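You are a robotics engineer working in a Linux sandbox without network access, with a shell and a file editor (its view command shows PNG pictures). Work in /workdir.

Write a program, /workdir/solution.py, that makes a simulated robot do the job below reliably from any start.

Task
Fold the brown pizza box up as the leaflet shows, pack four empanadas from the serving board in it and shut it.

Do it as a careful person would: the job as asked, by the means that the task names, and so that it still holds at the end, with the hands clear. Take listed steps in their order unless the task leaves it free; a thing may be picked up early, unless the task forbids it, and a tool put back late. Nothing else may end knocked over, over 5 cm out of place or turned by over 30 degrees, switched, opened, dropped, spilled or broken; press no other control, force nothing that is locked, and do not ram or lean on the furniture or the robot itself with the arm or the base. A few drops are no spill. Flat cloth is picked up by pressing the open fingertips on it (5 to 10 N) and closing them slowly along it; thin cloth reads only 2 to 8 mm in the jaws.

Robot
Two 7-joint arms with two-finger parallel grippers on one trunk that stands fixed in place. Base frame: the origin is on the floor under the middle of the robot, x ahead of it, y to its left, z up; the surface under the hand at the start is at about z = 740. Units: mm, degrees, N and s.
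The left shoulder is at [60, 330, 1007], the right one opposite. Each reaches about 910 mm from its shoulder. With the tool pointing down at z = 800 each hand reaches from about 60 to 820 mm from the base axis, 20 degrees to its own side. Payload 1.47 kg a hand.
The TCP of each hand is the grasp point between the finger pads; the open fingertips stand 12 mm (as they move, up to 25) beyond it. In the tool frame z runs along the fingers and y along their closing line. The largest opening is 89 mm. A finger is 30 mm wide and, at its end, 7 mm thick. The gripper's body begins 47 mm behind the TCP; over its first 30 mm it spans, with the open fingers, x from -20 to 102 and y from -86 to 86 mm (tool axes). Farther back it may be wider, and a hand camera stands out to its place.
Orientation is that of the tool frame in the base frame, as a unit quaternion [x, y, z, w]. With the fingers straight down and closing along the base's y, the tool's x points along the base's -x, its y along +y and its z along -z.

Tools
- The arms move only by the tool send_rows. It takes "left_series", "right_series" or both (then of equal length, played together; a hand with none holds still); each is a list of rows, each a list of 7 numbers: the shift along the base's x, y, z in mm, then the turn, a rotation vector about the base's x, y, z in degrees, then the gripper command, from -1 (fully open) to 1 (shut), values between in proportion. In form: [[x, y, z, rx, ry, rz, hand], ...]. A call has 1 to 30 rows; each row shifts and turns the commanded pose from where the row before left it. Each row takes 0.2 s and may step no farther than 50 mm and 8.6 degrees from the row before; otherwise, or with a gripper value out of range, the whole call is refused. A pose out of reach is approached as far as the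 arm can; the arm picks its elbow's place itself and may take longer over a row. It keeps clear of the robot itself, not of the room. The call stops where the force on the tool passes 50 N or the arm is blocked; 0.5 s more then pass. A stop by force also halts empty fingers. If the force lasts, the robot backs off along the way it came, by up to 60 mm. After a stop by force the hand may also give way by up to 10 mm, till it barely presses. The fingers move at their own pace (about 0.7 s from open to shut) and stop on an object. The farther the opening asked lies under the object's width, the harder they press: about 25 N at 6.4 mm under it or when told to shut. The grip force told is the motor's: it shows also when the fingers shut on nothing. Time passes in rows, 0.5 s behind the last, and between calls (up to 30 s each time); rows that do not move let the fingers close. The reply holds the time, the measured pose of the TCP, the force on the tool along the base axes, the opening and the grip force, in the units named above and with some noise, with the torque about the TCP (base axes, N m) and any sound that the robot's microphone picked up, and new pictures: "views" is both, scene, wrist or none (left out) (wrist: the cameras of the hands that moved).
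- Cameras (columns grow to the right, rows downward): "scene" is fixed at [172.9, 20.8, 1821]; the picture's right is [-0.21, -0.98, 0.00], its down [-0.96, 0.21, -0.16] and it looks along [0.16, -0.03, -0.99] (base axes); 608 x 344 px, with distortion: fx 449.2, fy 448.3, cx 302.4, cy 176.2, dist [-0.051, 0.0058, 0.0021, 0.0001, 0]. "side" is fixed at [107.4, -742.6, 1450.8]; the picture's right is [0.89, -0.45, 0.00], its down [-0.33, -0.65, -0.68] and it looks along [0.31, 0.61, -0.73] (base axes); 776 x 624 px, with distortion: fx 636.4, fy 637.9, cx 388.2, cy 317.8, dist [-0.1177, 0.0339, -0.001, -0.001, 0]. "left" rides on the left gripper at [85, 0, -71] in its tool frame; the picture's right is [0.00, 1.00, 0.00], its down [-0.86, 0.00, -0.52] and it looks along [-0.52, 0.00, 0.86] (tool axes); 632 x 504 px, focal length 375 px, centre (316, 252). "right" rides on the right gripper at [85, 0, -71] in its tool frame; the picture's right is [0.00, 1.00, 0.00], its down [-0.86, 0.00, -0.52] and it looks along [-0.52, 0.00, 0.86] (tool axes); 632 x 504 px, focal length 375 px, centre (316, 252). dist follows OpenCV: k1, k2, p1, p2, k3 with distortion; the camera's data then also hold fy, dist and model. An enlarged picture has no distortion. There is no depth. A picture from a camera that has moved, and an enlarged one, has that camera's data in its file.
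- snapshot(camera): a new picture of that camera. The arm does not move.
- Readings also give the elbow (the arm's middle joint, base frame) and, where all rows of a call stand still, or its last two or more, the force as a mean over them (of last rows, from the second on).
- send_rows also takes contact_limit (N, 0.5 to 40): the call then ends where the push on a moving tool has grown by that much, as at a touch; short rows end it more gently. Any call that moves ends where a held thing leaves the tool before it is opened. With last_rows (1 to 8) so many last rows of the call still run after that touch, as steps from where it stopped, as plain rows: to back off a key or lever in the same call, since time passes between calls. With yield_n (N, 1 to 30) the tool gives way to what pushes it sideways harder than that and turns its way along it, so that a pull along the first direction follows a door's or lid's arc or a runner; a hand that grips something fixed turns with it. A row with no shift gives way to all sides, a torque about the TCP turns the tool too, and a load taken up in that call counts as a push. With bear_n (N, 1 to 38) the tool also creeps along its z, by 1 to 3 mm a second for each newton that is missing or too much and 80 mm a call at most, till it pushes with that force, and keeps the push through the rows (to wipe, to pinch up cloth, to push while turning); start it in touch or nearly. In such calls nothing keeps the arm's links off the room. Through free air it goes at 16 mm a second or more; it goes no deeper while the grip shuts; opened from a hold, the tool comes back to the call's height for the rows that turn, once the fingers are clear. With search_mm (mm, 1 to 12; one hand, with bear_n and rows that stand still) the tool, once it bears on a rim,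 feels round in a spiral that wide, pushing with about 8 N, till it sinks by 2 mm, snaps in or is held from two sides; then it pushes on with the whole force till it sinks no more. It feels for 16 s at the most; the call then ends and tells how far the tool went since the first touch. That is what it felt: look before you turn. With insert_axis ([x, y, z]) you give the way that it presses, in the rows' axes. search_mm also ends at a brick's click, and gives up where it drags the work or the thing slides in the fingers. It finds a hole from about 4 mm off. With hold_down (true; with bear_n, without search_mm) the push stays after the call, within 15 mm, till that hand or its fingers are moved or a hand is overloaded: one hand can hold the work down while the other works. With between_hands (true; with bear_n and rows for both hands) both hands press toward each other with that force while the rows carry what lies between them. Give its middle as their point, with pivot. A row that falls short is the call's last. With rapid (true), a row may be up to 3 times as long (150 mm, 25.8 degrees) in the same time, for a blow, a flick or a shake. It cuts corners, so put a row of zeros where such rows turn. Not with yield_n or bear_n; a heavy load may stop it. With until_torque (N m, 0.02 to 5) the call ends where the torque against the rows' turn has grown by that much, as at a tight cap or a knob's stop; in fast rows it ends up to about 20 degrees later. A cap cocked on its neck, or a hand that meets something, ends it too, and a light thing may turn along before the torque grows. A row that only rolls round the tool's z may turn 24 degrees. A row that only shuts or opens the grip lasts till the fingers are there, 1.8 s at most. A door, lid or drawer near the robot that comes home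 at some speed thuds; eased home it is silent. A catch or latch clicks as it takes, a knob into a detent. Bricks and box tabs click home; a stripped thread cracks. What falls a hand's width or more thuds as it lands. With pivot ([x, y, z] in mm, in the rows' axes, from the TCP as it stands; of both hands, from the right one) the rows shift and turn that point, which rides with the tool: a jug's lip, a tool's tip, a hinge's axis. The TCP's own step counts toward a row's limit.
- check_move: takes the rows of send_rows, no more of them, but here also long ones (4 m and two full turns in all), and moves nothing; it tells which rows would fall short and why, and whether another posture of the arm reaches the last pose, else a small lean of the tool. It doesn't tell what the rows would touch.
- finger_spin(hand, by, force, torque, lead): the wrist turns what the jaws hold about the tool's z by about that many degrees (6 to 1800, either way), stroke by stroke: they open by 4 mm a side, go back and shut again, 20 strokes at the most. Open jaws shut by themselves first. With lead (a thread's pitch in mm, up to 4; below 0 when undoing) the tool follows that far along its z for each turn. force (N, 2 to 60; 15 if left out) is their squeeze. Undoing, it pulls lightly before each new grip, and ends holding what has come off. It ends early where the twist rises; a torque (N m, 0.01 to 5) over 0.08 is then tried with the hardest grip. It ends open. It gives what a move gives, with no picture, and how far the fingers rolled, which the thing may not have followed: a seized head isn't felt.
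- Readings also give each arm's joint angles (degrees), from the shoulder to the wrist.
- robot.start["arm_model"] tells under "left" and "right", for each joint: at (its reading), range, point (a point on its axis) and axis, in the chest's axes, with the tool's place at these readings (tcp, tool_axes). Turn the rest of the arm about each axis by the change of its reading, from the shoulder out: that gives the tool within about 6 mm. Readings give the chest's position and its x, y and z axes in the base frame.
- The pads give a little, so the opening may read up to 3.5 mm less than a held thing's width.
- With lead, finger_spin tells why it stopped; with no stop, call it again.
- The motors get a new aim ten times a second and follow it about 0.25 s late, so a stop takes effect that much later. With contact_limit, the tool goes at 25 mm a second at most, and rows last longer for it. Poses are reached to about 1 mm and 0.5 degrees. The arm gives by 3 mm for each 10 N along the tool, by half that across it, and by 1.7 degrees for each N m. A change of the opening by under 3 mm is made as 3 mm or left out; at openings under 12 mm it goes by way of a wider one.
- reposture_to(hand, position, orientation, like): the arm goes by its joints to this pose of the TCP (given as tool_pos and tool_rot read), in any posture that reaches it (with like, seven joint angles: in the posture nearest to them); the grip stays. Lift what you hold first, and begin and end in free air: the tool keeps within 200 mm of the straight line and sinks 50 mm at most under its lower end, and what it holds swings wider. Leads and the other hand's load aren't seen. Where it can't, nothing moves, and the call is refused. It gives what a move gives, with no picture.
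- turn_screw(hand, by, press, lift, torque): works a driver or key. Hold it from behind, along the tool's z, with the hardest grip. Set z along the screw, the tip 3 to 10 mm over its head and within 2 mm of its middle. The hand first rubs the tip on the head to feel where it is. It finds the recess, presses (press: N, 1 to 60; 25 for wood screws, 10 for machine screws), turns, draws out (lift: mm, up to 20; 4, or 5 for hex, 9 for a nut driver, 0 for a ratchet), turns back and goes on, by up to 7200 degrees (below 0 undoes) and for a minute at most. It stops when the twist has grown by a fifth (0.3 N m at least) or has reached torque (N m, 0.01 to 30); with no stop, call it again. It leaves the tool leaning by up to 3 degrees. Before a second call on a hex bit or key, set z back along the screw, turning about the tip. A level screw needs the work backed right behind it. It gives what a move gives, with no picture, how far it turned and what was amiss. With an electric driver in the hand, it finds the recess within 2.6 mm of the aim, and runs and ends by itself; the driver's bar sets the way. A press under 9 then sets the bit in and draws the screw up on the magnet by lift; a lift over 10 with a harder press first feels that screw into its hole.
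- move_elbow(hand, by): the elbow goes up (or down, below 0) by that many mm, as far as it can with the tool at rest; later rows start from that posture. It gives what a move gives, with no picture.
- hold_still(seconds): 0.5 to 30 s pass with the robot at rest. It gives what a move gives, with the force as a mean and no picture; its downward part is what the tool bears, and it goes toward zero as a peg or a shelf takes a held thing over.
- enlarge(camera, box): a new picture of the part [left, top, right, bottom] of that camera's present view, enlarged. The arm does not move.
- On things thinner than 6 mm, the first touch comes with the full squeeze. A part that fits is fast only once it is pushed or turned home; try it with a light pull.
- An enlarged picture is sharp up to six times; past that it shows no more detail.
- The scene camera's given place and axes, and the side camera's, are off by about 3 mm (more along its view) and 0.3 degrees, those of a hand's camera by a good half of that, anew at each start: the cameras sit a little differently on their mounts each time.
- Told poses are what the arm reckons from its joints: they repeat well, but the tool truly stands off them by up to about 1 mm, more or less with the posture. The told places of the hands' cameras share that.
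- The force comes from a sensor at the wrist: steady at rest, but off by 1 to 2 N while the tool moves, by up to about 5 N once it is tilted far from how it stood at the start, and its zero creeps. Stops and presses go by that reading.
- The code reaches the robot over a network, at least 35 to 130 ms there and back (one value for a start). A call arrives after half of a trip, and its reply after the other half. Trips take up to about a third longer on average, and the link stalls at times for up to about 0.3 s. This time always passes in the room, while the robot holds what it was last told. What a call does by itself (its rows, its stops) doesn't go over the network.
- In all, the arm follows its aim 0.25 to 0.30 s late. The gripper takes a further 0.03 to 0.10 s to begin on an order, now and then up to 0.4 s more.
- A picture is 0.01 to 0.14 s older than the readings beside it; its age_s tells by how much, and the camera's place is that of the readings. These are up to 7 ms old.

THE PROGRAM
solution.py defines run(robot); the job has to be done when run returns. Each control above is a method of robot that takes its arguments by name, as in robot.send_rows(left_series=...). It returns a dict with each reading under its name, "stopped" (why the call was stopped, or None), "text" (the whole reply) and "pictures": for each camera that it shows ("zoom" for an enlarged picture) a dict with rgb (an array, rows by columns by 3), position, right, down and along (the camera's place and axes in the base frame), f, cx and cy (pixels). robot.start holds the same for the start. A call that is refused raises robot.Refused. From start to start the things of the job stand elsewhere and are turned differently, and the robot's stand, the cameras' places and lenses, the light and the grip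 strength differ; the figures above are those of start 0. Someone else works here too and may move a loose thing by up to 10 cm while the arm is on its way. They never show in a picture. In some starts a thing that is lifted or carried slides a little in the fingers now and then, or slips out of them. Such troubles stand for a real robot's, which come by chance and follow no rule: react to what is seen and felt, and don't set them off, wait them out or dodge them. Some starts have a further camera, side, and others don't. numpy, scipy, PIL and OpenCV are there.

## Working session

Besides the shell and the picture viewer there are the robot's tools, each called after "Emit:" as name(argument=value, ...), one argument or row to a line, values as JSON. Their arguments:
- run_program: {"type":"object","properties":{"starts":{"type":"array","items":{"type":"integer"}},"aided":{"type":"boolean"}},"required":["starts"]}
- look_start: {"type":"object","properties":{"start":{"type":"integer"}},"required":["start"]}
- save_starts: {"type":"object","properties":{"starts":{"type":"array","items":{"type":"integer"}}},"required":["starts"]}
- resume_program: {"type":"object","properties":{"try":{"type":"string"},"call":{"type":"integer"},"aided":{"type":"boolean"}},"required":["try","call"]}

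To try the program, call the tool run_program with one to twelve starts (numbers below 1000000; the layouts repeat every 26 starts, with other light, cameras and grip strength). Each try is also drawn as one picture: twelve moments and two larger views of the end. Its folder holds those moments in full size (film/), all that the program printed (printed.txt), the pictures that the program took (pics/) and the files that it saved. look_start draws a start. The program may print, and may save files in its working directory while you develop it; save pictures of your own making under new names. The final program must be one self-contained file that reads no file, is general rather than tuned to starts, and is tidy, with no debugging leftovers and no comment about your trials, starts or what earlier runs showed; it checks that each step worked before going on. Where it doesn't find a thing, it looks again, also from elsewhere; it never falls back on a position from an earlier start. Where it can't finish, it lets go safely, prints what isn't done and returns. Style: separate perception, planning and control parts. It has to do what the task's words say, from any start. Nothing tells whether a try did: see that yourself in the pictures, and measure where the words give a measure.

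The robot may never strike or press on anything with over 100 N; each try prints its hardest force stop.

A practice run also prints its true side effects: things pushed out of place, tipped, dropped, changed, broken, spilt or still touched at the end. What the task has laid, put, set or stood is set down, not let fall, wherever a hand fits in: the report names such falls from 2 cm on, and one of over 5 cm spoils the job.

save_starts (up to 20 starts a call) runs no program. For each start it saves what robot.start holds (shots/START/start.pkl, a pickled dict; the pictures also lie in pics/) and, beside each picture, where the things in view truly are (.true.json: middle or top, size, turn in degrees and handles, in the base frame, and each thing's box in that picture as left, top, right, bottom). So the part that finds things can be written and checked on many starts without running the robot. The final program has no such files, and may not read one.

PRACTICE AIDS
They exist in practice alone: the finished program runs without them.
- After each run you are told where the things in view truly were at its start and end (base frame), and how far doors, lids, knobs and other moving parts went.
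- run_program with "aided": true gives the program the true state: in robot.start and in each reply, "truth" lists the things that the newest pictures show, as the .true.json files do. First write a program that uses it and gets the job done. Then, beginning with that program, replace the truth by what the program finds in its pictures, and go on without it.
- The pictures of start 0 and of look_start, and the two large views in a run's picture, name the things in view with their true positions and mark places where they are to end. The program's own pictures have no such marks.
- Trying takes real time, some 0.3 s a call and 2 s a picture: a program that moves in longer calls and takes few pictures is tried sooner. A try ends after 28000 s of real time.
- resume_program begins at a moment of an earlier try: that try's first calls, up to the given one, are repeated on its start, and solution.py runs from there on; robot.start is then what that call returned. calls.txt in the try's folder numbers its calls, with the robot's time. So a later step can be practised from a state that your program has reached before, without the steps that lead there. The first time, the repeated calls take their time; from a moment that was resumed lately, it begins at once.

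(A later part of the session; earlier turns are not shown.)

```bash
cd /workdir && cat src/p4_job.py
```

```text
class Step(NamedTuple):
    """A step of the job: where it is done, how, which creases it moves, and what it must achieve."""
    name: str
    station: str
    act: object
    creases: tuple
    done: object


class Job:
    """The steps of the job, each checked and, if need be, repeated."""

    TRIES = 6
    HOLD_FORCE, BRACE_FORCE, SLIDE_FORCE = 30, 5, 12
    SLIP_ALLOWANCE = 1.25
    LOCKED_FRONT = {"front wall": 89.5, "wall top": 90, "inner wall": 90, "near side": 89.4, "far side": 89.4,
                    "near front ear": 88, "far front ear": 88}

    def __init__(self, robot):
        self.rig = Rig(robot)
        self.eyes = Eyes(robot, self.rig.offsets)
        self.box = self.room = self.holder = None
        self.locked = ()
        self.views = []
        self.empty_load = 0.0

    def steps(self):
        def folded(name, station, act, creases, least, also=()):
            return Step(name, station, act, (*creases, *also), lambda: all(self.box[c] > least for c in creases))

        def ears(end):
            return [ear_name(side, end) for side in (NEAR, FAR)]

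        return [
            *(folded(f"folding the {side_name(side)} up", side_name(side), partial(self.fold_side, side),
                     [side_name(side)], 72, [ear_name(side, FRONT), ear_name(side, BACK)]) for side in (FAR, NEAR)),
            folded("folding the back ears in", "back ears", partial(self.fold_ears, BACK), ears(BACK), 75),
            folded("folding the front ears in", "front", partial(self.fold_ears, FRONT), ears(FRONT), 75),
            Step("folding and locking the front wall", "front", self.fold_front, ("front wall", "wall top"),
                 lambda: bool(self.locked)),
            folded("raising the back wall", "lid", self.raise_back_wall, ["back wall"], 18, ["lid"]),
            *(folded(f"folding the lid's {wing_name(side)}", "lid", partial(self.fold_wing, side),
                     [wing_name(side)], 82) for side in (FAR, NEAR)),
            folded("folding the lid's flap", "lid", self.fold_flap, ["flap"], 35, ["back wall", "lid"]),
            *(Step(f"packing empanada {count}", "packing", self.pack_one, (), partial(self.has_packed, count))
              for count in (1, 2, 3, 4)),
            Step("shutting the box", "closing", self.shut, ("lid",), lambda: self.box["lid"] > 82),
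        ]

    def run(self):
        steps = self.steps()
        while steps and self.carry_out(steps[0]):
            steps.pop(0)
        self.let_go()
        print("Not done: " + "; ".join(step.name for step in steps) if steps else "The box is packed and shut.")

    def carry_out(self, step):
        fresh = self.room is not None
        for _ in range(self.TRIES):
            try:
                if not fresh:
                    self.survey(step.creases if self.box else ())
                    if step.done():
                        return True
                self.place(step.station)
                step.act()
                self.survey(step.creases)
                if step.done():
                    return True
                raise Failed("the pictures don't show it done")
            except Failed as trouble:
                print(f"Trouble with {step.name}: {trouble}")
                self.let_go()
                fresh = False
        return False

    def let_go(self):
        """Free both hands and draw them back from the box."""
        rig = self.rig
        for hand in sorted(HANDS, key=lambda hand: hand in rig.holding):
            try:
                if hand in rig.holding:
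                    rig.release(hand)
                elif rig.tip_height(hand) < 230:
                    rig.sync(hand)
                    pose = rig.told[hand].opened(min(OPEN, rig.opening(hand) + 14))
                    back = pose.moved(-70 * pose.rotation[:, 2])
                    rig.move(**{hand: [pose.slow(3), back, rig.above(hand, back, 70)]}, step=20)
            except Failed as trouble:
                print(f"Trouble drawing the {hand} hand back: {trouble}")
        self.holder = None

    # Looking

    def survey(self, unsure=()):
        """Overlook the table with each free hand, and find the box and what stands round it."""
        hands = [hand for hand in HANDS if hand not in self.rig.holding]
        x = float(np.clip(self.box["x"] + 20, 400, 500)) if self.box else 470.0
        for shift in (0, -70, 50):
            for hand in hands:
                self.rig.travel(hand, lookout(hand, x + shift))
            self.views = [self.eyes.look(hand, overview=True) for hand in hands]
            fit = self.box and track_box(self.views, self.box, self.locked, unsure)
            if not (fit and fit.sure()):
                extra = [self.eyes.look("scene")] if shift else []
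                found = find_box(self.views + extra, self.box or Box({"x": x, "y": 0, "yaw": 180})).box
                fit = track_box(self.views, found, self.locked, unsure)
            if fit.sure():
                self.box = fit.box
                if len(hands) == len(HANDS):
                    self.room = Room(self.views, self.box)
                return
        raise Failed("the box can't be made out")

    def look(self, hand, unsure=()):
        """Measure the box again from where a hand stands, just before it touches."""
        view = self.eyes.look(hand)
        fit = track_box([view], self.box, self.locked, unsure)
        if fit.contradicted():
            raise Failed("the box isn't as expected")
        moved = np.linalg.norm(fit.box.origin - self.box.origin) + 2 * abs(wrap(fit.box["yaw"] - self.box["yaw"]))
        self.box = fit.box
        if moved > 15:
            raise Failed("the box has moved")
        return view

    def calibrate(self):
        """Learn how the hand cameras sit, and how the arms disagree, by looking at the blank from all round."""
        fits = {}
        for hand, poses in CALIBRATION_POSES.items():
            home, views = self.rig.told[hand], []
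            for pose in poses:
                self.travel(hand, pose)
                views.append(self.look(hand))
            self.rig.travel(hand, home)
            views.append(self.look(hand))
            fits[hand] = Fit(views, self.box, {"x": 5, "y": 5, "yaw": 2})
            if fits[hand].support() < 0.85:
                raise Failed("the pictures of the blank disagree")
        offset = fits["left"].box.origin - fits["right"].box.origin
        if np.linalg.norm(offset) > 7:
            raise Failed("the blank has moved")
        self.rig.offsets.update(left=offset / 2, right=-offset / 2)
        self.eyes.mounts = {hand: fits[hand].mounts[hand] for hand in HANDS}

    def expect(self, angles):
        self.box = self.box.changed(angles)

    # Moving in the box frame

    def move(self, **arguments):
        return self.rig.move(**{name: [pose.on(self.box) for pose in value] if name in HANDS else value
                                for name, value in arguments.items()})

    def travel(self, hand, pose):
        self.rig.travel(hand, pose.on(self.box))

    def force(self, hand):
        return self.rig.force(hand) @ self.box.axes

    def approach(self, hand, pose):
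        """Bring a hand to just above pose, looking on the way and feeling for walls in the way."""
        self.rig.travel(hand, self.rig.above(hand, pose.on(self.box), 190))
        self.look(hand)
        self.move(**{hand: [pose.moved(70 * W)]})
        if self.move(**{hand: [pose.moved(4 * W)]}, step=5, contact_limit=5):
            raise Failed(f"the {hand} hand met something on its way down")

    def hold(self, hand, pose, against=np.zeros(3)):
        """Hold the base down with one hand, braced against a push, unless it is held there already."""
        if self.holder is not pose:
            self.unhold()
            self.approach(hand, pose)
            self.rig.hold(hand, pose.on(self.box), self.HOLD_FORCE, -self.BRACE_FORCE * self.box.axes @ against)
            self.holder = pose

    def unhold(self):
        """End any hold, and look round with both hands."""
        if self.rig.holding:
            for hand in HANDS:
                self.rig.release(hand)
            self.holder = None
            self.survey()

    # Sliding the box to where the hands can work on it

    def place(self, station):
        if any(pose is self.holder for _, pose in STATIONS[station]):
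            return
        self.unhold()
        for _ in range(4):
            if self.locked:
                movers = [("left", front_jaws(-18.5, 25, 11.5))]
            else:
                flat = self.box["front wall"] + self.box["wall top"] + self.box["inner wall"] < 10
                movers = [("left", presser(0, -135 if flat else -30, 270, 6, 0)), ("right", presser(0, 200, 90, 0, 0))]
            goal = Placer(self.rig.arms, self.room).choose(self.box, station, movers)
            if goal is None:
                break
            self.slide(dict(movers), goal)
            self.survey()
        if not self.eyes.mounts:
            self.calibrate()

    def slide(self, movers, goal):
        """Slide the box to goal: a tray by its front wall, a blank under a fingertip of each hand."""
        for hand, pose in movers.items():
            self.approach(hand, pose)
        start = self.box
        change = {"x": goal["x"] - start["x"], "y": goal["y"] - start["y"], "yaw": wrap(goal["yaw"] - start["yaw"])}
        count = math.ceil((math.hypot(change["x"], change["y"]) + 3.5 * abs(change["yaw"])) / 10) + 1
        boxes = [start.changed({name: start[name] + share * change[name] for name in change})
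                 for share in np.linspace(0, 1 if self.locked else self.SLIP_ALLOWANCE, count + 1)]

        if self.locked:
            pose = movers["left"]
            self.rig.move(left=[pose.on(start).slow(5), pose.opened(0).on(start).slow(5),
                                *(pose.opened(0).on(box) for box in boxes)])
        else:
            ways = {hand: [self.rig.pressed(hand, pose.on(box), self.SLIDE_FORCE) for box in boxes]
                    for hand, pose in movers.items()}
            self.rig.move(**{hand: [way[0].slow(6)] for hand, way in ways.items()})
            self.rig.move(**{hand: [way[0].slow(4), *way] for hand, way in ways.items()}, bear_n=self.SLIDE_FORCE)
        self.box = goal
        ends = {hand: pose.on(boxes[-1]) for hand, pose in movers.items()}
        self.rig.move(**{hand: [pose.moved(2 * W).slow(5), pose.moved(65 * W), self.rig.above(hand, pose, 130)]
                         for hand, pose in ends.items()})

    # Folding

    def lift_edge(self, hand, pusher, out, crease, length, push, top):
        """Lift a flat panel by pressing the fingers' narrow side on its cut edge and swinging it up.

        pusher(distance, w) is the pose at that distance from the crease, in the direction out.
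        """
        for _ in range(4):
            self.travel(hand, pusher(length + 7, 130))
            self.look(hand, [crease])
            start = max(0.0, self.box[crease])
            edge = length * cos(start)
            self.move(**{hand: [pusher(length + 7, 4)]})
            if start > 35:
                return
            self.rig.tare(hand)
            away = unit((self.rig.told[hand].position - self.rig.arms[hand].shoulder) * [1, 1, 0])
            rise = -0.2 * (self.box.axes @ out) @ away
            pose = pusher(edge - push / 3, -0.8 + rise * push * 2 / 3)
            self.move(**{hand: [pusher(length + 7, -0.4).slow(5), pusher(edge + 1, -0.8).slow(4), pose.slow(4)]})
            for _ in range(4):
                force = self.force(hand)
                if force @ out > push - 1.5 and force[2] < 5:
                    break
                more = np.clip(push - force @ out, 0, 8)
                pose = pose.moved(-out * self.rig.GIVE * more + W * (rise * more + 0.4 * (force[2] - 2)))
                self.move(**{hand: [pose]}, step=2)
            self.move(**{hand: [pose.moved(out * (length * cos(a) - edge) + W * (length * (sin(a) - sin(start)) + 0.5))
                                for a in np.arange(start + 4, top + 1, 4)]})
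            if self.force(hand) @ out > 2:
                return
            self.move(**{hand: [pusher(length + 7, length * sin(top)), pusher(length + 7, 130)]})
        raise Failed(f"the {crease} slips off the fingers")

    def fold_side(self, side):
        """Lift a side and press it right over, so that it springs back to about upright."""
        pusher = partial(side_pusher, side)
        self.hold("left", side_holder(side), against=-side * U)
        self.lift_edge("right", pusher, side * U, side_name(side), SIDE_HEIGHT, push=15, top=52)
        self.expect({side_name(side): 82, ear_name(side, FRONT): -30, ear_name(side, BACK): -30})
        self.move(right=[pusher(13, 36), pusher(-10, 36), pusher(-44, 36)], step=5)
        for out, w, force in ((-53, 28, 12), (-57, 23, 18), (-59, 20, 22), (-60, 17, 25), (-60, 13, 25)):
            self.rig.move(right=[self.rig.pressed("right", pusher(out, w).on(self.box), force)], step=4)
            if self.rig.tip_height("right") < 18.6 or np.linalg.norm(self.force("right")) > 40:
                break
        self.move(right=[pusher(-48, 36), pusher(-15, 38), pusher(0, 38).slow(4), pusher(14, 38).slow(6),
                         pusher(25, 45)], step=8)
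        self.move(right=[pusher(35, 150)])
        self.rig.release("left")
        self.holder = None

    def fold_ears(self, end):
        """Sweep both ears at one end well past square, so that they stay about square."""
        hand, holder = ("right", ("left", BACK_EAR_HOLDER)) if end == BACK else ("left", ("right", FRONT_HOLDER, V))
        self.hold(*holder)
        for side in (NEAR, FAR):
            name, pusher = ear_name(side, end), partial(ear_pusher, side, end)
            if self.box[name] > 75:
                continue
            self.travel(hand, pusher(-78, 58, 150))
            self.look(hand, [name])
            self.expect({name: 86})
            self.move(**{hand: [pusher(-78, 58), *map(pusher, np.linspace(-65, 148, 19))]})
            self.move(**{hand: [*map(pusher, np.linspace(138, 35, 10)), pusher(35, 46, 70)]})
            if end == FRONT:
                self.right_side(side)
            self.move(**{hand: [pusher(35, 46, 150)]})

    def right_side(self, side):
        """Press a side's front ear down till the side stands upright, and ease off."""
        pusher = partial(ear_pusher, side, FRONT, 88, 26)
        self.move(left=[pusher(70), pusher(56), pusher(45).slow(5)])
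        self.move(left=[pusher(52).slow(7), pusher(70)])

    def fold_front(self):
        """Raise the front wall, roll the inner wall over the ears and press its tabs into their slots."""
        self.hold("right", FRONT_HOLDER, against=V)
        if self.rolled() < 30:
            self.crease_wall_top()
        self.travel("left", front_jaws(70, 170))
        self.look("left", ["front wall", "wall top"])
        if self.rolled() < 30:
< truncated lines 311-365 >
...": 52, "inner wall": 3})
        self.move(left=[top_roller(wall + (89 - wall) * s, top + (85 - top) * s ** 2) for s in np.linspace(0, 1, 26)])
        self.move(left=[front_jaws(-33, 55, outer) for outer in np.linspace(-33, 24, 13)])
        self.move(left=[front_jaws(-33, 41, 24)], step=3)
        if self.force("left")[1] < -4:
            raise Failed("the inner wall has slipped from under the finger")
        self.move(left=[front_jaws(-33, 36, 19).slow(2), front_jaws(-32, 32, 5).slow(4)])

    def catch_inner_wall(self):
        """With both creases soft already: push the front wall up with one finger, the other over the inner wall."""
        wall = self.box["front wall"]
        self.move(left=[top_catcher(wall, 45).moved([0, -12, 90]), top_catcher(wall, 45).moved(-12 * V)], step=20)
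        self.move(left=[top_catcher(wall + (88 - wall) * s, 45 - 20 * s) for s in np.linspace(0, 1, 12)])
        self.move(left=[front_jaws(-33, 31, 4).slow(10)])

    def lock_front(self, u):
        """Pinch the inner wall upright at its foot, then press the wall's top down, u mm from the pinch."""
        pinch = front_jaws(-18, 6, 2).opened(0)
        self.move(left=[front_jaws(-27, 22, 4).slow(3)])
        if self.move(left=[front_jaws(-27, 6, 4).slow(6)], contact_limit=25):
            raise Failed("the inner wall is jammed")
        self.move(left=[pinch.slow(6)])
        for _ in range(4):
            pinch = pinch.moved(-4 * V)
            self.move(left=[pinch.slow(3)])
            if self.rig.opening("left") < 13:
                break
        if not 6 < self.rig.opening("left") < 13:
            raise Failed("the inner wall won't go down")
        self.expect(self.LOCKED_FRONT)
        above = front_jaws(-4, 60).moved(u * U)
        self.move(left=[pinch.opened(20).slow(5), front_jaws(-14, 60, 7), above.slow(4)], step=15)
        self.move(left=[above.moved(-7 * W), above.moved(-17 * W).slow(8)], step=10)
        self.move(left=[above.moved(10 * W)], step=10)

    def pinched(self, what):
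        if not 1.2 < self.rig.opening("right") < 6:
            raise Failed(f"the jaws have missed the {what}")

    def raise_back_wall(self):
        """Lift the lid's end off the table, take it by the flap and swing the back wall up."""
        self.hold("left", LID_HOLDER)
        length = FLAP_V + FLAP_LENGTH - LID_V
        if self.box["back wall"] + self.box["lid"] < 8:
            self.lift_edge("right", lid_pusher, V, "lid", length, push=10, top=36)
            self.expect({"lid": 14})
            self.move(right=[lid_pusher(length + 7, length * sin(30)), lid_pusher(length + 7, 170)], step=12)
        self.travel("right", lid_pusher(length + 7, 200))
        self.look("right", ["lid"])
        wall, lid = self.box["back wall"], self.box["lid"]
        if wall + lid < 6.5:
            raise Failed("the lid fell back")
        jaws = partial(flap_jaws, opening=30, elevation=max(35, wall + lid))
        self.move(right=[jaws(wall, lid + 25, 0, -50), jaws(wall, lid + 5, 0, -40), jaws(wall, lid, 0, -15)])
        self.move(right=[jaws(wall, lid, 0, 24)], step=10)
        wall, lid = wall + 2, max(lid, 20)
        self.move(right=[jaws(wall, lid, 0, 24), flap_jaws(wall, lid, 8, 24).slow(5)], step=10)
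        self.pinched("flap")
        self.expect({"back wall": 32, "lid": 17})
        self.move(right=[flap_jaws(4 + 16 * s, 22 + 24 * s, 8 - 8 * s, 24) for s in np.linspace(0, 1, 9)]
                  + [flap_jaws(20 + 72 * s, 46 - 36 * s, -14 * s, 24 - 2 * s) for s in np.linspace(0.08, 1, 14)])
        self.move(right=[flap_jaws(92 - 42 * s, 10 + 15 * s, 14 * s - 14, 22 + 2 * s) for s in np.linspace(0.1, 1, 10)])
        self.move(right=[flap_jaws(46, 25, 0, 24, 40).slow(6), flap_jaws(44, 24, 0, -70, 40)], step=15)

    def fold_wing(self, side):
        """Turn a wing in with the jaws, then squeeze it flat on the lid, so that it stays square."""
        name = wing_name(side)
        self.hold("left", LID_HOLDER)

        def posed(maker):
            return partial(maker, self.box["back wall"], self.box["lid"], side)

        self.travel("right", posed(wing_jaws)(60, 255, 40))
        self.move(right=[posed(wing_jaws)(self.box[name], 200, 40)])
        self.look("right")
        if self.box[name] < 58:
            jaws, start = posed(wing_jaws), max(0.0, self.box[name])
            self.move(right=[jaws(start, 170, 40), jaws(start, 121, 40)], step=20)
            self.move(right=[jaws(start, 121).slow(4)])
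            self.pinched(name)
            self.expect({name: 66})
            self.move(right=[jaws(a, 121) for a in np.linspace(start + 7, 132, 18)])
            self.move(right=[jaws(a, 121) for a in np.linspace(125, 70, 8)])
            self.move(right=[jaws(70, 121, 25).slow(4), jaws(70, 200, 25)], step=25)
        self.move(right=[posed(wing_squeezer)(35, 200), posed(wing_squeezer)(48, 175)])
        self.look("right")
        squeezer = posed(wing_squeezer)
        self.expect({name: 90})
        self.move(right=[squeezer(48)], step=20)
        self.move(right=[squeezer(11), squeezer(5, rear=0, front=32)], step=5)
        self.move(right=[squeezer(-10, rear=0, front=29)], step=5)
        self.move(right=[squeezer(-10, rear=3, front=3).slow(4)])
        self.move(right=[squeezer(-10, rear=-5).slow(6), squeezer(5, rear=-6).slow(3), squeezer(22).slow(6),
                         squeezer(48), squeezer(40, 190), squeezer(-50, 260)])

    def fold_flap(self):
        """Take the flap by its end and turn it in past square."""
        self.hold("left", LID_HOLDER)
        self.travel("right", flap_jaws(*self.lid_angles(), -90, 40))
        self.look("right")
        wall, lid, flap = self.lid_angles()
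        self.move(right=[flap_jaws(wall, lid, flap, -30, 40), flap_jaws(wall, lid, flap, 24, 40)], step=15)
        self.move(right=[flap_jaws(wall, lid, flap, 24).slow(5)])
        self.pinched("flap")
        self.expect({"flap": 50, "back wall": 26})
        self.move(right=[flap_jaws(20, 2, a, 24) for a in np.linspace(flap + 12, 104, 13)])
        self.move(right=[flap_jaws(20 + (wall - 20) * s, 2 + (lid - 2) * s, 104 - 47 * s, 24)
                         for s in np.linspace(0.15, 1, 7)])
        self.move(right=[flap_jaws(wall, lid, 57, 24, 40).slow(5), flap_jaws(wall, lid, 57, -70, 40)], step=20)

    def lid_angles(self):
        return self.box["back wall"], self.box["lid"], self.box["flap"]

    # Packing

    ASTRIDE, TOUCH, SQUEEZE, RELEASE = 62, 45.4, 42.7, 54
    LEAST_GRIP, LEAST_WEIGHT = 1.0, 0.3
    CARRY_Z = TABLE_Z + 67

    def sort_empanadas(self):
        """The empanadas in the latest survey: those in their slots, by slot, and the others."""
        seen = []
        for view in self.views:
            seen += [e for e in find_empanadas(view, BOARD_Z) if not self.box.holds(e.foot)]
            seen += [e for e in find_empanadas(view, FLOOR_Z) if self.box.holds(e.foot)]
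        packed, loose, taken = {}, [], []
        for empanada in sorted(seen, key=lambda e: -e.score):
            if len(taken) == 4 or any(np.linalg.norm(empanada.foot - foot) < 32 for foot in taken):
                continue
            taken.append(empanada.foot)
            offsets = np.abs(self.box.to_local(empanada.foot)[:2] - SLOTS)
            slot = SLOTS[np.argmin(offsets.sum(1))]
            askew = abs(wrap(2 * (empanada.yaw - self.box["yaw"]))) / 2
            if offsets.max(1).min() < 14 and askew < 18:
                packed[slot] = empanada
            else:
                loose.append(empanada)
        return packed, loose

    def has_packed(self, count):
        return len(self.sort_empanadas()[0]) >= count

    def pack_one(self):
        """Put the loose empanada that is nearest to the box in the first free slot."""
        if not self.sort_empanadas()[1]:
            self.search_table()
        packed, loose = self.sort_empanadas()
        if not loose:
            raise Failed("an empanada is missing")
        empanada, azimuth, view = self.measure_empanada(min(loose, key=lambda e: apart(e.foot, self.box.origin)))
        if walled_in(self.box, empanada) or not self.pick_up(empanada.foot, azimuth):
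            self.draw_aside(empanada.foot, open_side(view, self.box, empanada))
            raise Failed("the empanada was hemmed in")
        self.carry(empanada.foot, azimuth, next(slot for slot in SLOTS if slot not in packed))

    def search_table(self):
        """Add pictures from other places to the latest survey."""
        self.views.append(self.eyes.look("scene"))
        for x, y in ((560, 330), (380, 400), (470, 20)):
            self.rig.travel("left", Pose(np.array([x, y, 1130.0]), tool_down(0, -15), OPEN))
            self.views.append(self.eyes.look("left"))

    def measure_empanada(self, empanada):
        """Bring the jaws over an empanada, looking twice; returns it, the jaws' azimuth and the view from above."""
        for _ in range(3):
            azimuth = grasp_azimuth(self.rig.arms["left"], self.room, empanada)
            self.rig.travel("left", tips_at(empanada.foot + 135 * W, tool_down(azimuth), OPEN))
            view = self.eyes.look("left")
            before, empanada = empanada, find_again(view, self.box, empanada)
            if empanada is None:
                break
            if apart(empanada.foot, before.foot) < 15:
                azimuth += wrap(2 * (empanada.yaw - azimuth)) / 2
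                self.rig.move(left=[astride(empanada.foot, 58, azimuth, self.ASTRIDE)])
                close = find_again(self.eyes.look("left"), self.box, empanada)
                if close and apart(close.foot, empanada.foot) < 12:
                    return empanada, azimuth, view
                break
        raise Failed("the empanada isn't where it was")

    def pick_up(self, foot, azimuth):
        """Lower the jaws as far as they go round an empanada, take it gently and lift it a little."""
        rig = self.rig
        rig.move(left=[astride(foot, 34, azimuth, self.ASTRIDE)], step=12)
        if rig.move(left=[astride(foot, 4, azimuth, self.ASTRIDE)], step=2.5, contact_limit=2.5):
            rig.move(left=[rig.told["left"].moved(4 * W)])
        grasp = rig.told["left"]
        self.empty_load = rig.load("left")
        rig.grip("left", self.TOUCH)
        rig.grip("left", self.SQUEEZE)
        rig.move(left=[rig.told["left"].moved(10 * W).slow(2)])
        if self.bears_empanada():
            return True
        rig.move(left=[grasp.opened(self.SQUEEZE).slow(3), grasp.slow(3)])
        return False

    def bears_empanada(self):
        rig = self.rig
        return rig.grip_force("left") > self.LEAST_GRIP or rig.load("left") - self.empty_load > self.LEAST_WEIGHT

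    def draw_aside(self, foot, way):
        """Draw an empanada sideways, with a finger on its flank or, where none fits beside it, on its top."""
        rig = self.rig

        def height():
            return rig.tip_height("left") + TABLE_Z - foot[2]

        rig.move(left=[rig.told["left"].moved(28 * way)], step=4, contact_limit=4)
        rig.move(left=[rig.told["left"].moved((7 - height()) * W)], step=2, contact_limit=2)
        if height() > 18:
            rig.move(left=[rig.told["left"].moved(-3 * W).slow(2)])
        rig.move(left=[rig.told["left"].moved((30 if height() > 18 else 16) * way)], step=3, contact_limit=6)
        rig.move(left=[rig.told["left"].moved(8 * W - 3 * way).slow(2)])

    def carry(self, source, azimuth, slot):
        """Take the held empanada low over the wall to its slot, or back again if the box has gone from there."""
        rig = self.rig
        hang = float(np.clip(rig.tip_height("left") + TABLE_Z - source[2] - 14, 0, 14))

        def over(foot, angle):
            return astride(foot, self.CARRY_Z + hang - foot[2], angle, self.SQUEEZE)

        def target():
            foot = self.box.to_base((*slot, CARD))
            middle = outward(rig.arms["left"], foot)
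            return foot, middle + wrap(self.box["yaw"] + 180 - middle)

        def set_down(foot, angle):
            rig.move(left=[over(foot, angle), astride(foot, 36 + hang, angle, self.SQUEEZE)], step=15)
            rig.move(left=[astride(foot, 10 + hang, angle, self.SQUEEZE),
                           astride(foot, 4, angle, self.SQUEEZE).slow(3 + round(hang / 2))], step=5, contact_limit=4)
            rig.grip("left", self.RELEASE)
            rig.move(left=[astride(foot, 130, angle, self.RELEASE)], step=25)

        foot, angle = target()
        midway = over((foot + source) / 2, (azimuth + angle) / 2)
        rig.move(left=[over(source, azimuth), midway, over(foot, angle)], step=25)
        if not self.bears_empanada():
            raise Failed("the empanada has slipped out")
        try:
            self.look("right")
        except Failed:
            rig.move(left=[midway], step=25)
            set_down(source, azimuth)
            raise
        set_down(*target())

    # Shutting

    def shut(self):
        """Push the lid over with one hand while the other steers the flap in behind the front wall."""
        self.travel("left", flap_guide(-190, 170))
        wall, lid, _ = self.lid_angles()
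        self.travel("right", lid_closer(wall, lid, 0).moved([0, 60, 130]))
        self.look("right")
        wall, lid, _ = self.lid_angles()
        first = lid_closer(wall, lid, 0)
        self.move(right=[first.moved([0, 20, 40]), first.moved(15 * V)])
        self.move(right=[first], step=8)
        self.move(right=[lid_closer(wall + (92 - wall) * s, lid + (30 - lid) * s, 128 - 60 * max(0, s - 0.55))
                         for s in np.linspace(0.05, 1, 20)])
        self.move(right=[lid_closer(92, 30 + 20 * s, 101 - 20 * s, s) for s in np.linspace(0.2, 1, 5)])
        self.move(right=[lid_closer(92, 50 + 15 * s, 81 - 11 * s, 1 + s) for s in np.linspace(0.2, 1, 5)])
        if self.force("right")[2] > 9:
            raise Failed("the wings have caught on the sides")
        tips = [flap_crease(91, 65) - FLAP_LENGTH * slope(a) for a in np.linspace(26, 80, 10)]
        self.move(left=[flap_guide(tips[0][1] - 15, tips[0][2] - 12)])
        self.move(left=[flap_guide(v + 1, w - 12) for _, v, w in tips])
        self.move(left=[flap_guide(-64, 58).slow(5)], right=[lid_closer(91, 76, 70, 3, 8).slow(5)])
        self.move(left=[flap_guide(-70, 58).slow(5)], right=[lid_closer(91, 83, 70, 4, 2).slow(5)])
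        press = presser(-25, -55, 270, 12, 0, w=50)
        self.move(left=[flap_guide(-90, 62), flap_guide(-90, 110), press.moved(37 * W)], step=15)
        self.expect({"back wall": 88, "lid": 92, "flap": 88})
        self.move(left=[press.moved(10 * W).slow(5), press.slow(6)])
        caught = self.force("left")[2] > 8
        self.move(left=[press.moved(37 * W), flap_guide(-150, 180)],
                  right=[tips_at((25, 30, 100), tool_down(90)), tips_at((25, 150, 190), tool_down(90))], step=20)
        if caught:
            raise Failed("the flap has caught on the front wall")


def run(robot):
    Job(robot).run()
```

```bash
cd /workdir && sed -n 305,370p src/p4_job.py; cat src/p3_ctrl.py
```

```text
        self.hold("right", FRONT_HOLDER, against=V)
        if self.rolled() < 30:
            self.crease_wall_top()
        self.travel("left", front_jaws(70, 170))
        self.look("left", ["front wall", "wall top"])
        if self.rolled() < 30:
            raise Failed("the front wall's top hasn't creased")
        if self.rolled() < 80:
            self.roll_inner_wall()
        elif self.rolled() < 150:
            self.catch_inner_wall()
        else:
            self.move(left=[front_jaws(-33, 90, 15), front_jaws(-33, 31, 15)], step=10)
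        self.expect({"front wall": 45, "wall top": 50, "inner wall": 35})
        self.move(left=[front_jaws(-26, 22, 3), front_jaws(-16, 16, 2)], step=4)
        if self.rig.opening("left") > 33:
            raise Failed("the inner wall won't go down")
        for u in (0, 45, -70, 0):
            self.lock_front(u)
            if self.rig.clicks >= 2:
                self.locked = tuple(self.LOCKED_FRONT)
                self.move(left=[front_jaws(-4, 150)])
                return
            self.move(left=[front_jaws(-30, 70, 8), front_jaws(-30, 22, 6)], step=10)
        raise Failed("the tabs don't click into their slots")

    def rolled(self):
        return self.box["wall top"] + self.box["inner wall"]

    def crease_wall_top(self):
        """Stand the front panels up, then press the front wall down again while the inner wall stays upright."""
        if self.box["front wall"] < 20:
            self.lift_edge("left", front_pusher, -V, "front wall", 100, push=15, top=52)
            self.expect({"front wall": 33})
            self.move(left=[front_pusher(35, 80), front_pusher(15, 82)], step=9)
            self.move(left=[front_pusher(50, 78), front_pusher(95, 70), front_pusher(105, 130)], step=9)
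        self.travel("left", front_jaws(60, 150, 110))
        self.look("left", ["front wall"])
        start = self.box["front wall"]
        if start < 20:
            raise Failed("the front wall fell back")

        def behind(out, w):
            return front_jaws(out - 50, w, out)

        self.move(left=[behind(112 * cos(start) + 3, 125), behind(112 * cos(start) + 3, 100 * sin(start) - 9),
                        *(behind(100 * cos(a) + 1.5, 100 * sin(a) - 11) for a in np.arange(start + 2, 84, 5)),
                        behind(11, 88)])
        self.move(left=[behind(11, 40), top_folder(84, 0, 19).slow(5)], step=12)
        self.expect({"front wall": 24, "wall top": 48})
        self.move(left=[top_folder(84 - 78 * s, 20 * s ** 2, 19 - 3 * s, min(4, 12 * s))
                        for s in np.linspace(0.05, 1, 24)])
        self.move(left=[top_folder(6 + 24 * s, 20 - 20 * s, 16 + 29 * s) for s in np.linspace(0.12, 1, 8)]
                  + [top_folder(30, 0, 45).moved(100 * W)], step=25)

    def roll_inner_wall(self):
        """Push the front wall upright and the inner wall over the ears, then fold it down with a fingertip."""
        wall, top = self.box["front wall"], self.rolled()
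        start = top_roller(wall, top).moved(-12 * V)
        self.move(left=[start.moved(60 * W), start])
        self.expect({"front wall": 38, "wall top": 52, "inner wall": 3})
        self.move(left=[top_roller(wall + (89 - wall) * s, top + (85 - top) * s ** 2) for s in np.linspace(0, 1, 26)])
        self.move(left=[front_jaws(-33, 55, outer) for outer in np.linspace(-33, 24, 13)])
        self.move(left=[front_jaws(-33, 41, 24)], step=3)
        if self.force("left")[1] < -4:
            raise Failed("the inner wall has slipped from under the finger")
# ----------------------------------------------------------------------------------------------
# Control
# ----------------------------------------------------------------------------------------------

class Rig:
    """Moves the hands through base-frame poses and keeps track of what they were last told.

    offsets holds by how much each arm's own reckoning of its place is off.
    """

    ROWS_PER_CALL = 30
    GIVE, SIDEWAYS_GIVE = 0.5, 0.17

    def __init__(self, robot):
        self.robot, self.reply = robot, robot.start
        self.arms = {hand: Arm(robot.start, hand) for hand in HANDS}
        self.offsets = {hand: np.zeros(3) for hand in HANDS}
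        self.told = {hand: self.measured(hand) for hand in HANDS}
        self.zero = {hand: np.zeros(3) for hand in HANDS}
        self.holding = {}
        self.clicks = 0

    def measured(self, hand):
        return Pose(np.array(self.reply[hand + "_tool_pos"], float) - self.offsets[hand],
                    Rotation.from_quat(self.reply[hand + "_tool_rot"]).as_matrix(), self.opening(hand))

    def opening(self, hand):
        return float(self.reply[hand + "_opening"])

    def grip_force(self, hand):
        return float(self.reply[hand + "_gripper_force"])

    def force(self, hand):
        return np.array(self.reply[hand + "_ft_force"], float) - self.zero[hand]

    def tare(self, hand):
        self.zero[hand] = np.array(self.reply[hand + "_ft_force"], float)

    def tip_height(self, hand):
        pose = self.measured(hand)
        return pose.position[2] + pose.rotation[2, 2] * tip_length(pose.opening) - TABLE_Z

    def sync(self, hand):
        self.told[hand] = self.measured(hand).opened(self.told[hand].opening)

    @staticmethod
    def interpolate(start, way, step):
        """One pose for each row that it takes to follow the way."""
        poses = []
        for goal in way:
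            shift, turn = goal.position - start.position, to_rotvec(goal.rotation @ start.rotation.T)
            count = max(goal.rows, math.ceil(np.linalg.norm(shift) / step), math.ceil(np.linalg.norm(turn) / 8))
            poses += [Pose(start.position + share * shift, from_rotvec(share * turn) @ start.rotation,
                           start.opening + share * (goal.opening - start.opening))
                      for share in np.arange(1, count + 1) / count]
            start = goal
        return poses

    @staticmethod
    def row(start, goal):
        return [*map(float, goal.position - start.position), *map(float, to_rotvec(goal.rotation @ start.rotation.T)),
                float(np.clip(1 - 2 * goal.opening / OPEN, -1, 1))]

    def move(self, step=40, **ways):
        """Lead hands (left=, right=) through lists of poses; further arguments go to send_rows.

        Returns True if a contact_limit ended the move. Raises Failed if anything else stops it.
        """
        plans = {hand: self.interpolate(self.told[hand], ways.pop(hand), step) for hand in HANDS if hand in ways}
        while any(plans.values()):
            count = min(self.ROWS_PER_CALL, max(map(len, plans.values())))
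            batch = {hand: (plan + [(plan or [self.told[hand]])[-1]] * count)[:count] for hand, plan in plans.items()}
            self.reply = self.robot.send_rows(**ways, **{
                hand + "_series": list(map(self.row, [self.told[hand]] + poses, poses))
                for hand, poses in batch.items()})
            self.clicks += sum(heard.count("click") for heard in re.findall("heard:.*", self.reply["text"]))
            stop = self.reply["stopped"] or ("out of reach" if "out of reach" in self.reply["text"] else None)
            if not stop:
                self.told.update({hand: poses[-1] for hand, poses in batch.items()})
                plans = {hand: plan[count:] for hand, plan in plans.items()}
                continue
            row = re.search(r"row (\d+)", stop)
            done = min(int(row.group(1)), count) if row else count
            for hand, poses in batch.items():
                self.told[hand] = self.measured(hand).opened(poses[done - 1].opening)
            if "contact_limit" in ways and "as much as was asked" in stop:
                return True
            if "held thing left" not in stop:
                raise Failed("a move was cut short: " + stop)
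            plans = {hand: self.interpolate(self.told[hand], plan[done:] or batch[hand][-1:], 1.2 * step)
                     for hand, plan in plans.items()}
        return False

    def grip(self, hand, opening):
        """Set the jaws in a single row, with the hand at rest."""
        self.told[hand] = self.told[hand].opened(opening)
        self.reply = self.robot.send_rows(**{hand + "_series": [self.row(self.told[hand], self.told[hand])]})
        if self.reply["stopped"]:
            self.sync(hand)

    def load(self, hand):
        """The weight that a hand bears, measured at rest."""
        self.reply = self.robot.hold_still(seconds=0.6)
        return -self.force(hand)[2]

    def reposture(self, hand, pose):
        """Go to pose by the joints, which also brings the elbow back up. False if the robot finds no way."""
        joints = self.arms[hand].inverse(pose)
        if joints is None:
            raise Failed(f"the {hand} hand can't reach {np.round(pose.position)}")
        try:
            self.reply = self.robot.reposture_to(
                hand=hand, position=(pose.position + self.offsets[hand]).tolist(), like=joints.tolist(),
                orientation=Rotation.from_matrix(pose.rotation).as_quat().tolist())
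        except self.robot.Refused:
            return False
        self.sync(hand)
        if self.reply["stopped"]:
            raise Failed("a move was cut short: " + self.reply["stopped"])
        return True

    def travel(self, hand, pose):
        """Go through free air; where the other arm is in the way, by a detour on the hand's own side."""
        if abs(pose.opening - self.told[hand].opening) > 1:
            self.move(**{hand: [self.told[hand].opened(pose.opening).slow(1)]})
        if not self.reposture(hand, pose):
            detour = np.array([0, math.copysign(120, self.arms[hand].shoulder[1]), 40])
            if not self.reposture(hand, pose.moved(detour)):
                self.move(**{hand: [self.told[hand].moved(detour)]})
                if not self.reposture(hand, pose.moved(detour)):
                    raise Failed(f"the {hand} arm finds no way to {np.round(pose.position)}")
            self.move(**{hand: [pose]})
        self.tare(hand)

    def above(self, hand, pose, height):
        """A pose that is higher and, where the arm is stretched, as much nearer as keeps it in reach."""
        way = (self.arms[hand].shoulder - pose.position) * [1, 1, 0]
        nearer = height ** 2 / 1000 if np.linalg.norm(way) > 560 else 0
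        return pose.moved(height * W + nearer * unit(way))

    def pressed(self, hand, pose, force):
        """What to command so that a hand, which gives under load, presses straight down at pose."""
        inward = unit((self.arms[hand].shoulder - pose.position) * [1, 1, 0])
        return pose.moved(force * (self.SIDEWAYS_GIVE * inward - self.GIVE * W))

    def hold(self, hand, pose, force, pull):
        """Press down at pose, from just above it, and keep pressing while the other hand works.

        pull is a sideways force with which the hand leans against the other hand's coming push.
        """
        self.holding[hand] = pose
        self.move(**{hand: [pose.moved(-W).slow(4), self.pressed(hand, pose, 0.6 * force).slow(3)]})
        if self.force(hand)[2] < 0.6 * force:
            self.move(**{hand: [self.pressed(hand, pose, force).slow(2)]})
        shift = 0.8 * self.GIVE * (self.force(hand) + pull) * [1, 1, 0]
        braced = self.told[hand].moved(shift)
        self.move(**{hand: [braced.slow(3), braced.slow(4)]}, bear_n=float(force), hold_down=True)
        if self.force(hand)[2] < 0.6 * force:
            raise Failed(f"the {hand} hand finds nothing to press on")

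    def release(self, hand):
        pose = self.holding.pop(hand, None)
        if pose:
            self.move(**{hand: [pose.moved(2 * W).slow(3), pose.moved(65 * W), self.above(hand, pose, 130)]})
            self.sync(hand)
```

```bash
cd /workdir && cat src/p2_plan.py
```

```text
# ----------------------------------------------------------------------------------------------
# Planning
# ----------------------------------------------------------------------------------------------

OPEN = 88.9
FINGER_HALF = 15.0


class Pose(NamedTuple):
    """A hand's TCP, orientation and opening, and the least number of rows to get there."""
    position: np.ndarray
    rotation: np.ndarray
    opening: float = 0.0
    rows: int = 1

    def slow(self, rows):
        return self._replace(rows=rows)

    def opened(self, opening):
        return self._replace(opening=opening)

    def moved(self, shift):
        return self._replace(position=self.position + shift, rows=1)

    def on(self, box):
        """This box-frame pose in the base frame."""
        return self._replace(position=box.to_base(self.position), rotation=box.axes @ self.rotation)


def tip_length(opening):
    """How far the fingertips stand beyond the TCP; the fingers swing on 55 mm links."""
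    return math.sqrt(55 ** 2 - (opening / 2 - 9) ** 2) - 29.9


def tool_axes(x, z):
    return np.array([x, np.cross(z, x), z]).T


def tool_down(azimuth, lean=0.0):
    """Fingers down with the camera toward azimuth, and the hand leaning that way by lean."""
    return turned(heading(azimuth + 90), lean) @ tool_axes(heading(azimuth), -W)


def tips_at(point, rotation, opening=0.0, lead=0.0):
    """Pose with the fingertips at point; with lead, their edge that faces away from the camera."""
    return Pose(np.asarray(point, float) - rotation @ [-lead, 0, tip_length(opening)], rotation, opening)


def presser(u, v, azimuth, lean=0.0, opening=OPEN, w=CARD):
    """Pose in which the fingertips just touch the card."""
    return tips_at((u, v, w + 14 * abs(sin(lean))), tool_down(azimuth, lean), opening)


def side_holder(side):
    return presser(-side * 68, -20, 180 if side == NEAR else 0)


BACK_EAR_HOLDER = presser(0, -60, 270, 12)
FRONT_HOLDER = presser(0, 68, 90, 15)
LID_HOLDER = presser(0, -22, 270, 12)


def side_pusher(side, out, w):
    """Shut fingers with their narrow side out mm outside a side wall's crease; over the base, clear of the holder."""
    v = np.interp(out, (-44, 0), (48, 10))
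    return tips_at((side * (SIDE_U + out), v, w), tool_down(0 if side == NEAR else 180, -2), lead=FINGER_HALF)


def ear_pusher(side, end, angle, radius=46, w=8):
    azimuth = 90 if end == BACK else 30 if side == NEAR else 150
    point = side * (SIDE_U - radius * sin(angle)), end * (EAR_V + radius * cos(angle)), w
    return tips_at(point, tool_down(azimuth))


def front_pusher(out, w):
    return tips_at((0, -WALL_V - out, w), tool_down(270, -2), lead=FINGER_HALF)


def front_jaws(inner, w, outer=None):
    """Jaws across the front wall, with their pads at these distances outside its crease."""
    outer = inner if outer is None else outer
    return tips_at((15, -WALL_V - (inner + outer) / 2, w), tool_down(180), outer - inner)


def top_crease(wall):
    """How far out and up the crease along the top of the front wall lies."""
    return 48 * cos(wall), CARD / 2 + 48 * sin(wall)


def top_folder(wall, lean, opening, push=0.0):
    """Jaws astride the front panels: one fingertip inside the front wall, the other pad behind the inner wall."""
    tip = -WALL_V * V + CARD / 2 * W + 38 * slope(180 - wall) + (CARD / 2 - push) * slope(90 - wall)
    return tips_at(tip + 15 * U + opening / 2 * slope(180 - lean), tool_axes(-U, -slope(90 - lean)), opening)


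def top_catcher(wall, lean, opening=42.0):
    """Jaws leaning away from the box, with the lower fingertip on the front wall's outer face."""
    tip = -WALL_V * V + CARD / 2 * W + 38 * slope(180 - wall) - CARD / 2 * slope(90 - wall)
    return tips_at(tip + 15 * U + opening / 2 * slope(lean), tool_axes(-U, -slope(90 + lean)), opening)


def top_roller(wall, top):
    """Shut fingers that touch the inner wall's outer face near its end."""
    out, w = top_crease(wall)
    angle = wall + top
    over = max(0.0, -cos(angle))
    radius = 38 + 3 * over ** 2
    out += max(radius * cos(angle), 52 * cos(angle)) + 8.5 - 1.5 * over
    return front_jaws(out, w + radius * sin(angle) + 1.5 * over)


def lid_pusher(out, w):
    return tips_at((0, LID_V + out, w), tool_down(90, -2), lead=FINGER_HALF)


def slope(angle):
    return np.array([0, cos(angle), sin(angle)])


def lid_frame(wall, lid):
    """The lid's crease, the direction along the lid, and the direction out of its inner face."""
    crease = WALL_V * V + CARD / 2 * W + (LID_V - WALL_V) * slope(wall)
    return crease, slope(wall + lid), slope(wall + lid + 90)


def flap_crease(wall, lid):
    crease, along, _ = lid_frame(wall, lid)
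    return crease + (FLAP_V - LID_V) * along


def flap_jaws(wall, lid, flap, depth, opening=0.0, elevation=None):
    """Jaws reaching depth mm over the end of the lid's flap, in line with it unless told otherwise."""
    way = slope(wall + lid + flap)
    rotation = tool_axes(-U, -way if elevation is None else -slope(elevation))
    return tips_at(flap_crease(wall, lid) + (FLAP_LENGTH - depth) * way, rotation, opening)


def wing_jaws(wall, lid, side, angle, along_lid, opening=0.0):
    """Jaws on a wing that is folded by angle, coming along the lid and leaning out to clear the flap."""
    crease, along, inward = lid_frame(wall, lid)
    way = side * cos(angle) * U + sin(angle) * inward
    rotation = tool_axes(sin(14) * along - cos(14) * way, -cos(14) * along - sin(14) * way)
    return tips_at(crease + side * WING_U * U + along_lid * along + 30 * way, rotation, opening)


def wing_squeezer(wall, lid, side, out, along_lid=112, rear=-9, front=26):
    """Jaws astride the lid's edge, out mm outside a wing's crease, with their pads behind and before it."""
    crease, along, inward = lid_frame(wall, lid)
    rotation = tool_axes(cos(14) * side * U - sin(14) * along, -cos(14) * along - sin(14) * side * U)
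    point = crease + side * (WING_U + out) * U + along_lid * along + (rear + front) / 2 * inward
    return tips_at(point, rotation, front - rear)


SLOTS = ((-54, -23), (54, -23), (-54, 39), (54, 39))


def lid_closer(wall, lid, radius, sink=0.0, lean=15):
    """A fingertip behind the lid: at the flap's crease while the lid is low, then radius mm up the lid."""
    crease, along, inward = lid_frame(wall, lid)
    if wall + lid < 75:
        point = flap_crease(wall, lid) - CARD / 2 * inward - 25 * slope(75)
    else:
        point = crease + radius * along + (sink - CARD / 2) * inward
    return tips_at(point + 25 * U, tool_down(90, lean), lead=FINGER_HALF)


def flap_guide(v, w):
    return tips_at((-25, v, w), tool_down(270, 12), lead=FINGER_HALF)


def lookout(hand, x):
    """Base-frame pose from which a hand's camera overlooks its half of the table."""
    if hand == "left":
        return Pose(np.array([x, 170, 1185.0]), tool_down(90, -18), OPEN)
    return Pose(np.array([x, -330, 1185.0]), tool_down(270, -15), OPEN)


CALIBRATION_POSES = {
    "right": [tips_at((u, v, w), tool_down(azimuth), OPEN)
              for u, v, w, azimuth in ((0, 255, 170, 90), (-105, 110, 200, 180), (0, -110, 170, 270))],
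    "left": [tips_at((u, v, w), tool_down(azimuth), OPEN)
             for u, v, w, azimuth in ((0, -120, 170, 270), (-95, -80, 200, 180), (0, -50, 190, 90))],
}


def side_station(side):
    return [("left", side_holder(side)), ("left", side_holder(side).moved(70 * W)),
            *(("right", side_pusher(side, *p)) for p in ((57, 0), (55, 130), (-60, 11)))]


def ear_station(hand, end):
    sweep = (-78, 58), (-78, 58, 110), (0,), (140,)
    return [(hand, ear_pusher(side, end, *p)) for side in (NEAR, FAR) for p in sweep]


def lid_station():
    wall, lid = 32, 17
    poses = [flap_jaws(0, 14, 0, -40, 30, 35), flap_jaws(92, 10, -14, 22), flap_jaws(20, 2, 104, 24)]
    for side in (NEAR, FAR):
        poses += [wing_jaws(wall, lid, side, 0, 180, 40), wing_jaws(wall, lid, side, 132, 121),
                  wing_squeezer(wall, lid, side, 48, 180), wing_squeezer(wall, lid, side, 48)]
    return [("left", LID_HOLDER), *(("right", pose) for pose in poses)]


STATIONS = {
    "far side": side_station(FAR),
    "near side": side_station(NEAR),
    "back ears": [("left", BACK_EAR_HOLDER), *ear_station("right", BACK)],
    "front": [("right", FRONT_HOLDER), *ear_station("left", FRONT), ("left", front_pusher(107, 0))],
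    "lid": [("right", lid_pusher(200, 0)), *lid_station()],
    "packing": [("left", tips_at((u, v, w), tool_down(180), 54)) for u, v in SLOTS for w in (7, 100)],
    "closing": [("right", lid_closer(26, 17, 0)), ("right", lid_closer(91, 76, 70)), ("left", flap_guide(-150, 130))],
}


def hand_points(pose):
    """Points that outline the fingers, the gripper's body, the camera and the wrist."""
    finger, body = pose.opening / 2 + 7, 62 + 0.27 * pose.opening
    points = [(x, s * y, z) for s in (-1, 1) for x, y, z in (
        (-FINGER_HALF, finger, tip_length(pose.opening)), (FINGER_HALF, finger, tip_length(pose.opening)),
        (0, body, -50), (104, 25, -55), (-65, 20, -100), (0, 55, -247))]
    return pose.position + np.array(points) @ pose.rotation.T


class Arm:
    """An arm's kinematics, from the model that the robot gives."""

    def __init__(self, start, hand):
        model, chest = start["arm_model"][hand], np.array(start["chest axes"]).T
        self.at = np.array(model["at"], float)
        self.low, self.high = np.array(model["range"], float).T
        self.points = np.array(model["point"]) @ chest.T + start["chest position"]
        self.axes = np.array([unit(chest @ axis) for axis in model["axis"]])
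        self.tcp = chest @ model["tcp"] + start["chest position"]
        self.tool = chest @ np.array(model["tool_axes"]).T
        self.shoulder = self.points[1]

    def forward(self, joints):
        """The TCP, the tool's axes and the Jacobian at these joint angles."""
        rot, shift, points, axes = np.eye(3), np.zeros(3), [], []
        for point, axis, angle in zip(self.points, self.axes, joints - self.at):
            points.append(rot @ point + shift)
            axes.append(rot @ axis)
            turn = turned(axis, angle)
            rot, shift = rot @ turn, shift + rot @ (point - turn @ point)
        tcp = rot @ self.tcp + shift
        return tcp, rot @ self.tool, np.vstack([np.cross(axes, tcp - points).T, np.transpose(axes)])

    def inverse(self, pose):
        """Joint angles with the elbow straight up that reach a pose, or None."""
        way = pose.position - 200 * pose.rotation[:, 2] - self.shoulder
        joints = np.array([math.degrees(math.atan2(way[1], way[0])) * self.axes[0, 2], 17, 0, 109, 0, 52, 0])
        camera = self.forward(joints)[1].T @ pose.rotation[:, 0]
        joints[6] = math.degrees(math.atan2(camera[1], camera[0])) * np.sign(self.axes[6] @ self.tool[:, 2])
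        free, weight = [0, 1, 3, 4, 5, 6], np.array([1 / 300] * 3 + [1] * 3)
        for _ in range(60):
            tcp, rotation, jacobian = self.forward(joints)
            error = weight * np.r_[pose.position - tcp, np.radians(to_rotvec(pose.rotation @ rotation.T))]
            if np.abs(error).max() < 2e-3:
                joints[6] = wrap(joints[6])
                return joints
            jacobian = weight[:, None] * jacobian[:, free]
            step = np.degrees(jacobian.T @ np.linalg.solve(jacobian @ jacobian.T + 1e-3 * np.eye(6), error))
            joints[free] += step * min(1, 28 / np.abs(step).max())
        return None

    def reach_margin(self, tcp, tool_z):
        """How far the wrist is inside the shell that it can reach, for arrays of poses."""
        way = tcp - 247 * tool_z - self.shoulder
        length = np.linalg.norm(way, axis=-1)
        across = np.sqrt(np.maximum(0, 1 - ((way * tool_z).sum(-1) / length) ** 2))
        stretch = length - 76 * across
        return np.minimum(622 - stretch, stretch - 150)


class Placer:
    """Chooses where the box should lie, so that both hands reach it and touch nothing else."""

    YAW, YAW_RANGE, ENOUGH = 188, 16, 12
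    MOUNTING_PLATE_X = 160

    def __init__(self, arms, room):
        self.arms, self.room = arms, room

    @staticmethod
    def spread_out(places, points, shift=1):
        """Box-frame points (or, without shift, directions) at each of the places (x, y, yaw)."""
        c, s = (f(np.radians(places[:, 2:])) for f in (np.cos, np.sin))
        u, v, w = np.atleast_2d(points).T
        return np.stack([shift * places[:, :1] + c * u - s * v, shift * places[:, 1:2] + s * u + c * v,
                         shift * TABLE_Z + w + 0 * c], -1)

    def robot_clearance(self, points):
        return np.minimum.reduce([np.linalg.norm(points[..., :2] - arm.shoulder[:2], axis=-1) - 85
                                  for arm in self.arms.values()])

    def plate_clearance(self, points):
        return np.maximum(points[..., 0] - self.MOUNTING_PLATE_X, points[..., 2] - TABLE_Z)

    def reach(self, places, poses):
        return np.minimum.reduce([self.arms[hand].reach_margin(
            self.spread_out(places, pose.position), self.spread_out(places, pose.rotation[:, 2], 0))[:, 0]
            for hand, pose in poses])

    def margin(self, places, poses):
        """The least room, in mm, that these hand poses leave with the box at each place."""
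        points = self.spread_out(places, np.concatenate([hand_points(pose) for _, pose in poses]))
        corners = self.spread_out(places, [(u, v, 0) for u in (-SIDE_U, SIDE_U) for v in (-WALL_V, WALL_V)])
        return np.minimum.reduce([
            self.reach(places, poses), self.room.clearance(points).min(1) - 12,
            self.robot_clearance(points).min(1) - 30, 2 * (self.plate_clearance(points).min(1) - 10),
            self.room.read(self.room.inset, corners).min(1),
            3 * (self.YAW_RANGE - np.abs(wrap(places[:, 2] - self.YAW)))])

    def box_clearance(self, places, box):
        points = self.spread_out(places, box.to_local(box.place(RIM_PANEL, RIM)[::6]))
        return np.minimum(self.room.clearance(points), self.robot_clearance(points)).min(1)

    def choose(self, box, station, movers):
        """A better place for the work at this station, or None if the box may stay where it is."""
        here = np.array([[box["x"], box["y"], self.YAW + wrap(box["yaw"] - self.YAW)]])
        now = self.margin(here, STATIONS[station])[0]
        if now >= 0:
            return None
        places = np.mgrid[290:620:10, -330:40:10, 172:205:4].reshape(3, -1).T.astype(float)
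        places = places[self.reach(places, movers) > -5]
        margin = self.margin(places, STATIONS[station])
        places, margin = places[margin > now + 5], margin[margin > now + 5]
        score = np.minimum(margin, self.ENOUGH) - 0.01 * np.linalg.norm((places - here) * [1, 1, 3], axis=1)
        names = list(STATIONS)
        for rank, later in enumerate(names[names.index(station) + 1:]):
            score += 0.25 * 0.6 ** rank * np.clip(self.margin(places, STATIONS[later]), -30, self.ENOUGH)
        tight = self.box_clearance(here, box)[0]
        for share in np.linspace(1, 0.125, 8):
            free = self.box_clearance(here + share * (places - here), box) >= min(12, tight - 2 + 14 * share)
            places, score = places[free], score[free]
        if not len(places):
            return None
        return box.changed(dict(zip(("x", "y", "yaw"), places[np.argmax(score)])))


def outward(arm, point):
    """Azimuth from an arm's shoulder to a point; a camera turned that way has the wrist mid-range."""
    return math.degrees(math.atan2(point[1] - arm.shoulder[1], point[0] - arm.shoulder[0]))


def astride(foot, height, azimuth, opening):
    """Jaws across an empanada, such that the fingertips are height mm above its foot when they hold it."""
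    return tips_at(foot + height * W, tool_down(azimuth), 46).opened(opening)


def grasp_azimuth(arm, room, empanada):
    """Which way the camera should face to take an empanada across its width."""
    middle = outward(arm, empanada.foot)

    def merit(azimuth):
        points = hand_points(tips_at(empanada.foot, tool_down(azimuth), 62))
        twist = abs(azimuth - middle)
        return min(room.leaflet_clearance(points).min(), 20) - 0.02 * twist - 3 * max(0, twist - 150)

    return max((middle + wrap(empanada.yaw + flip - middle) for flip in (0, 180)), key=merit)
```

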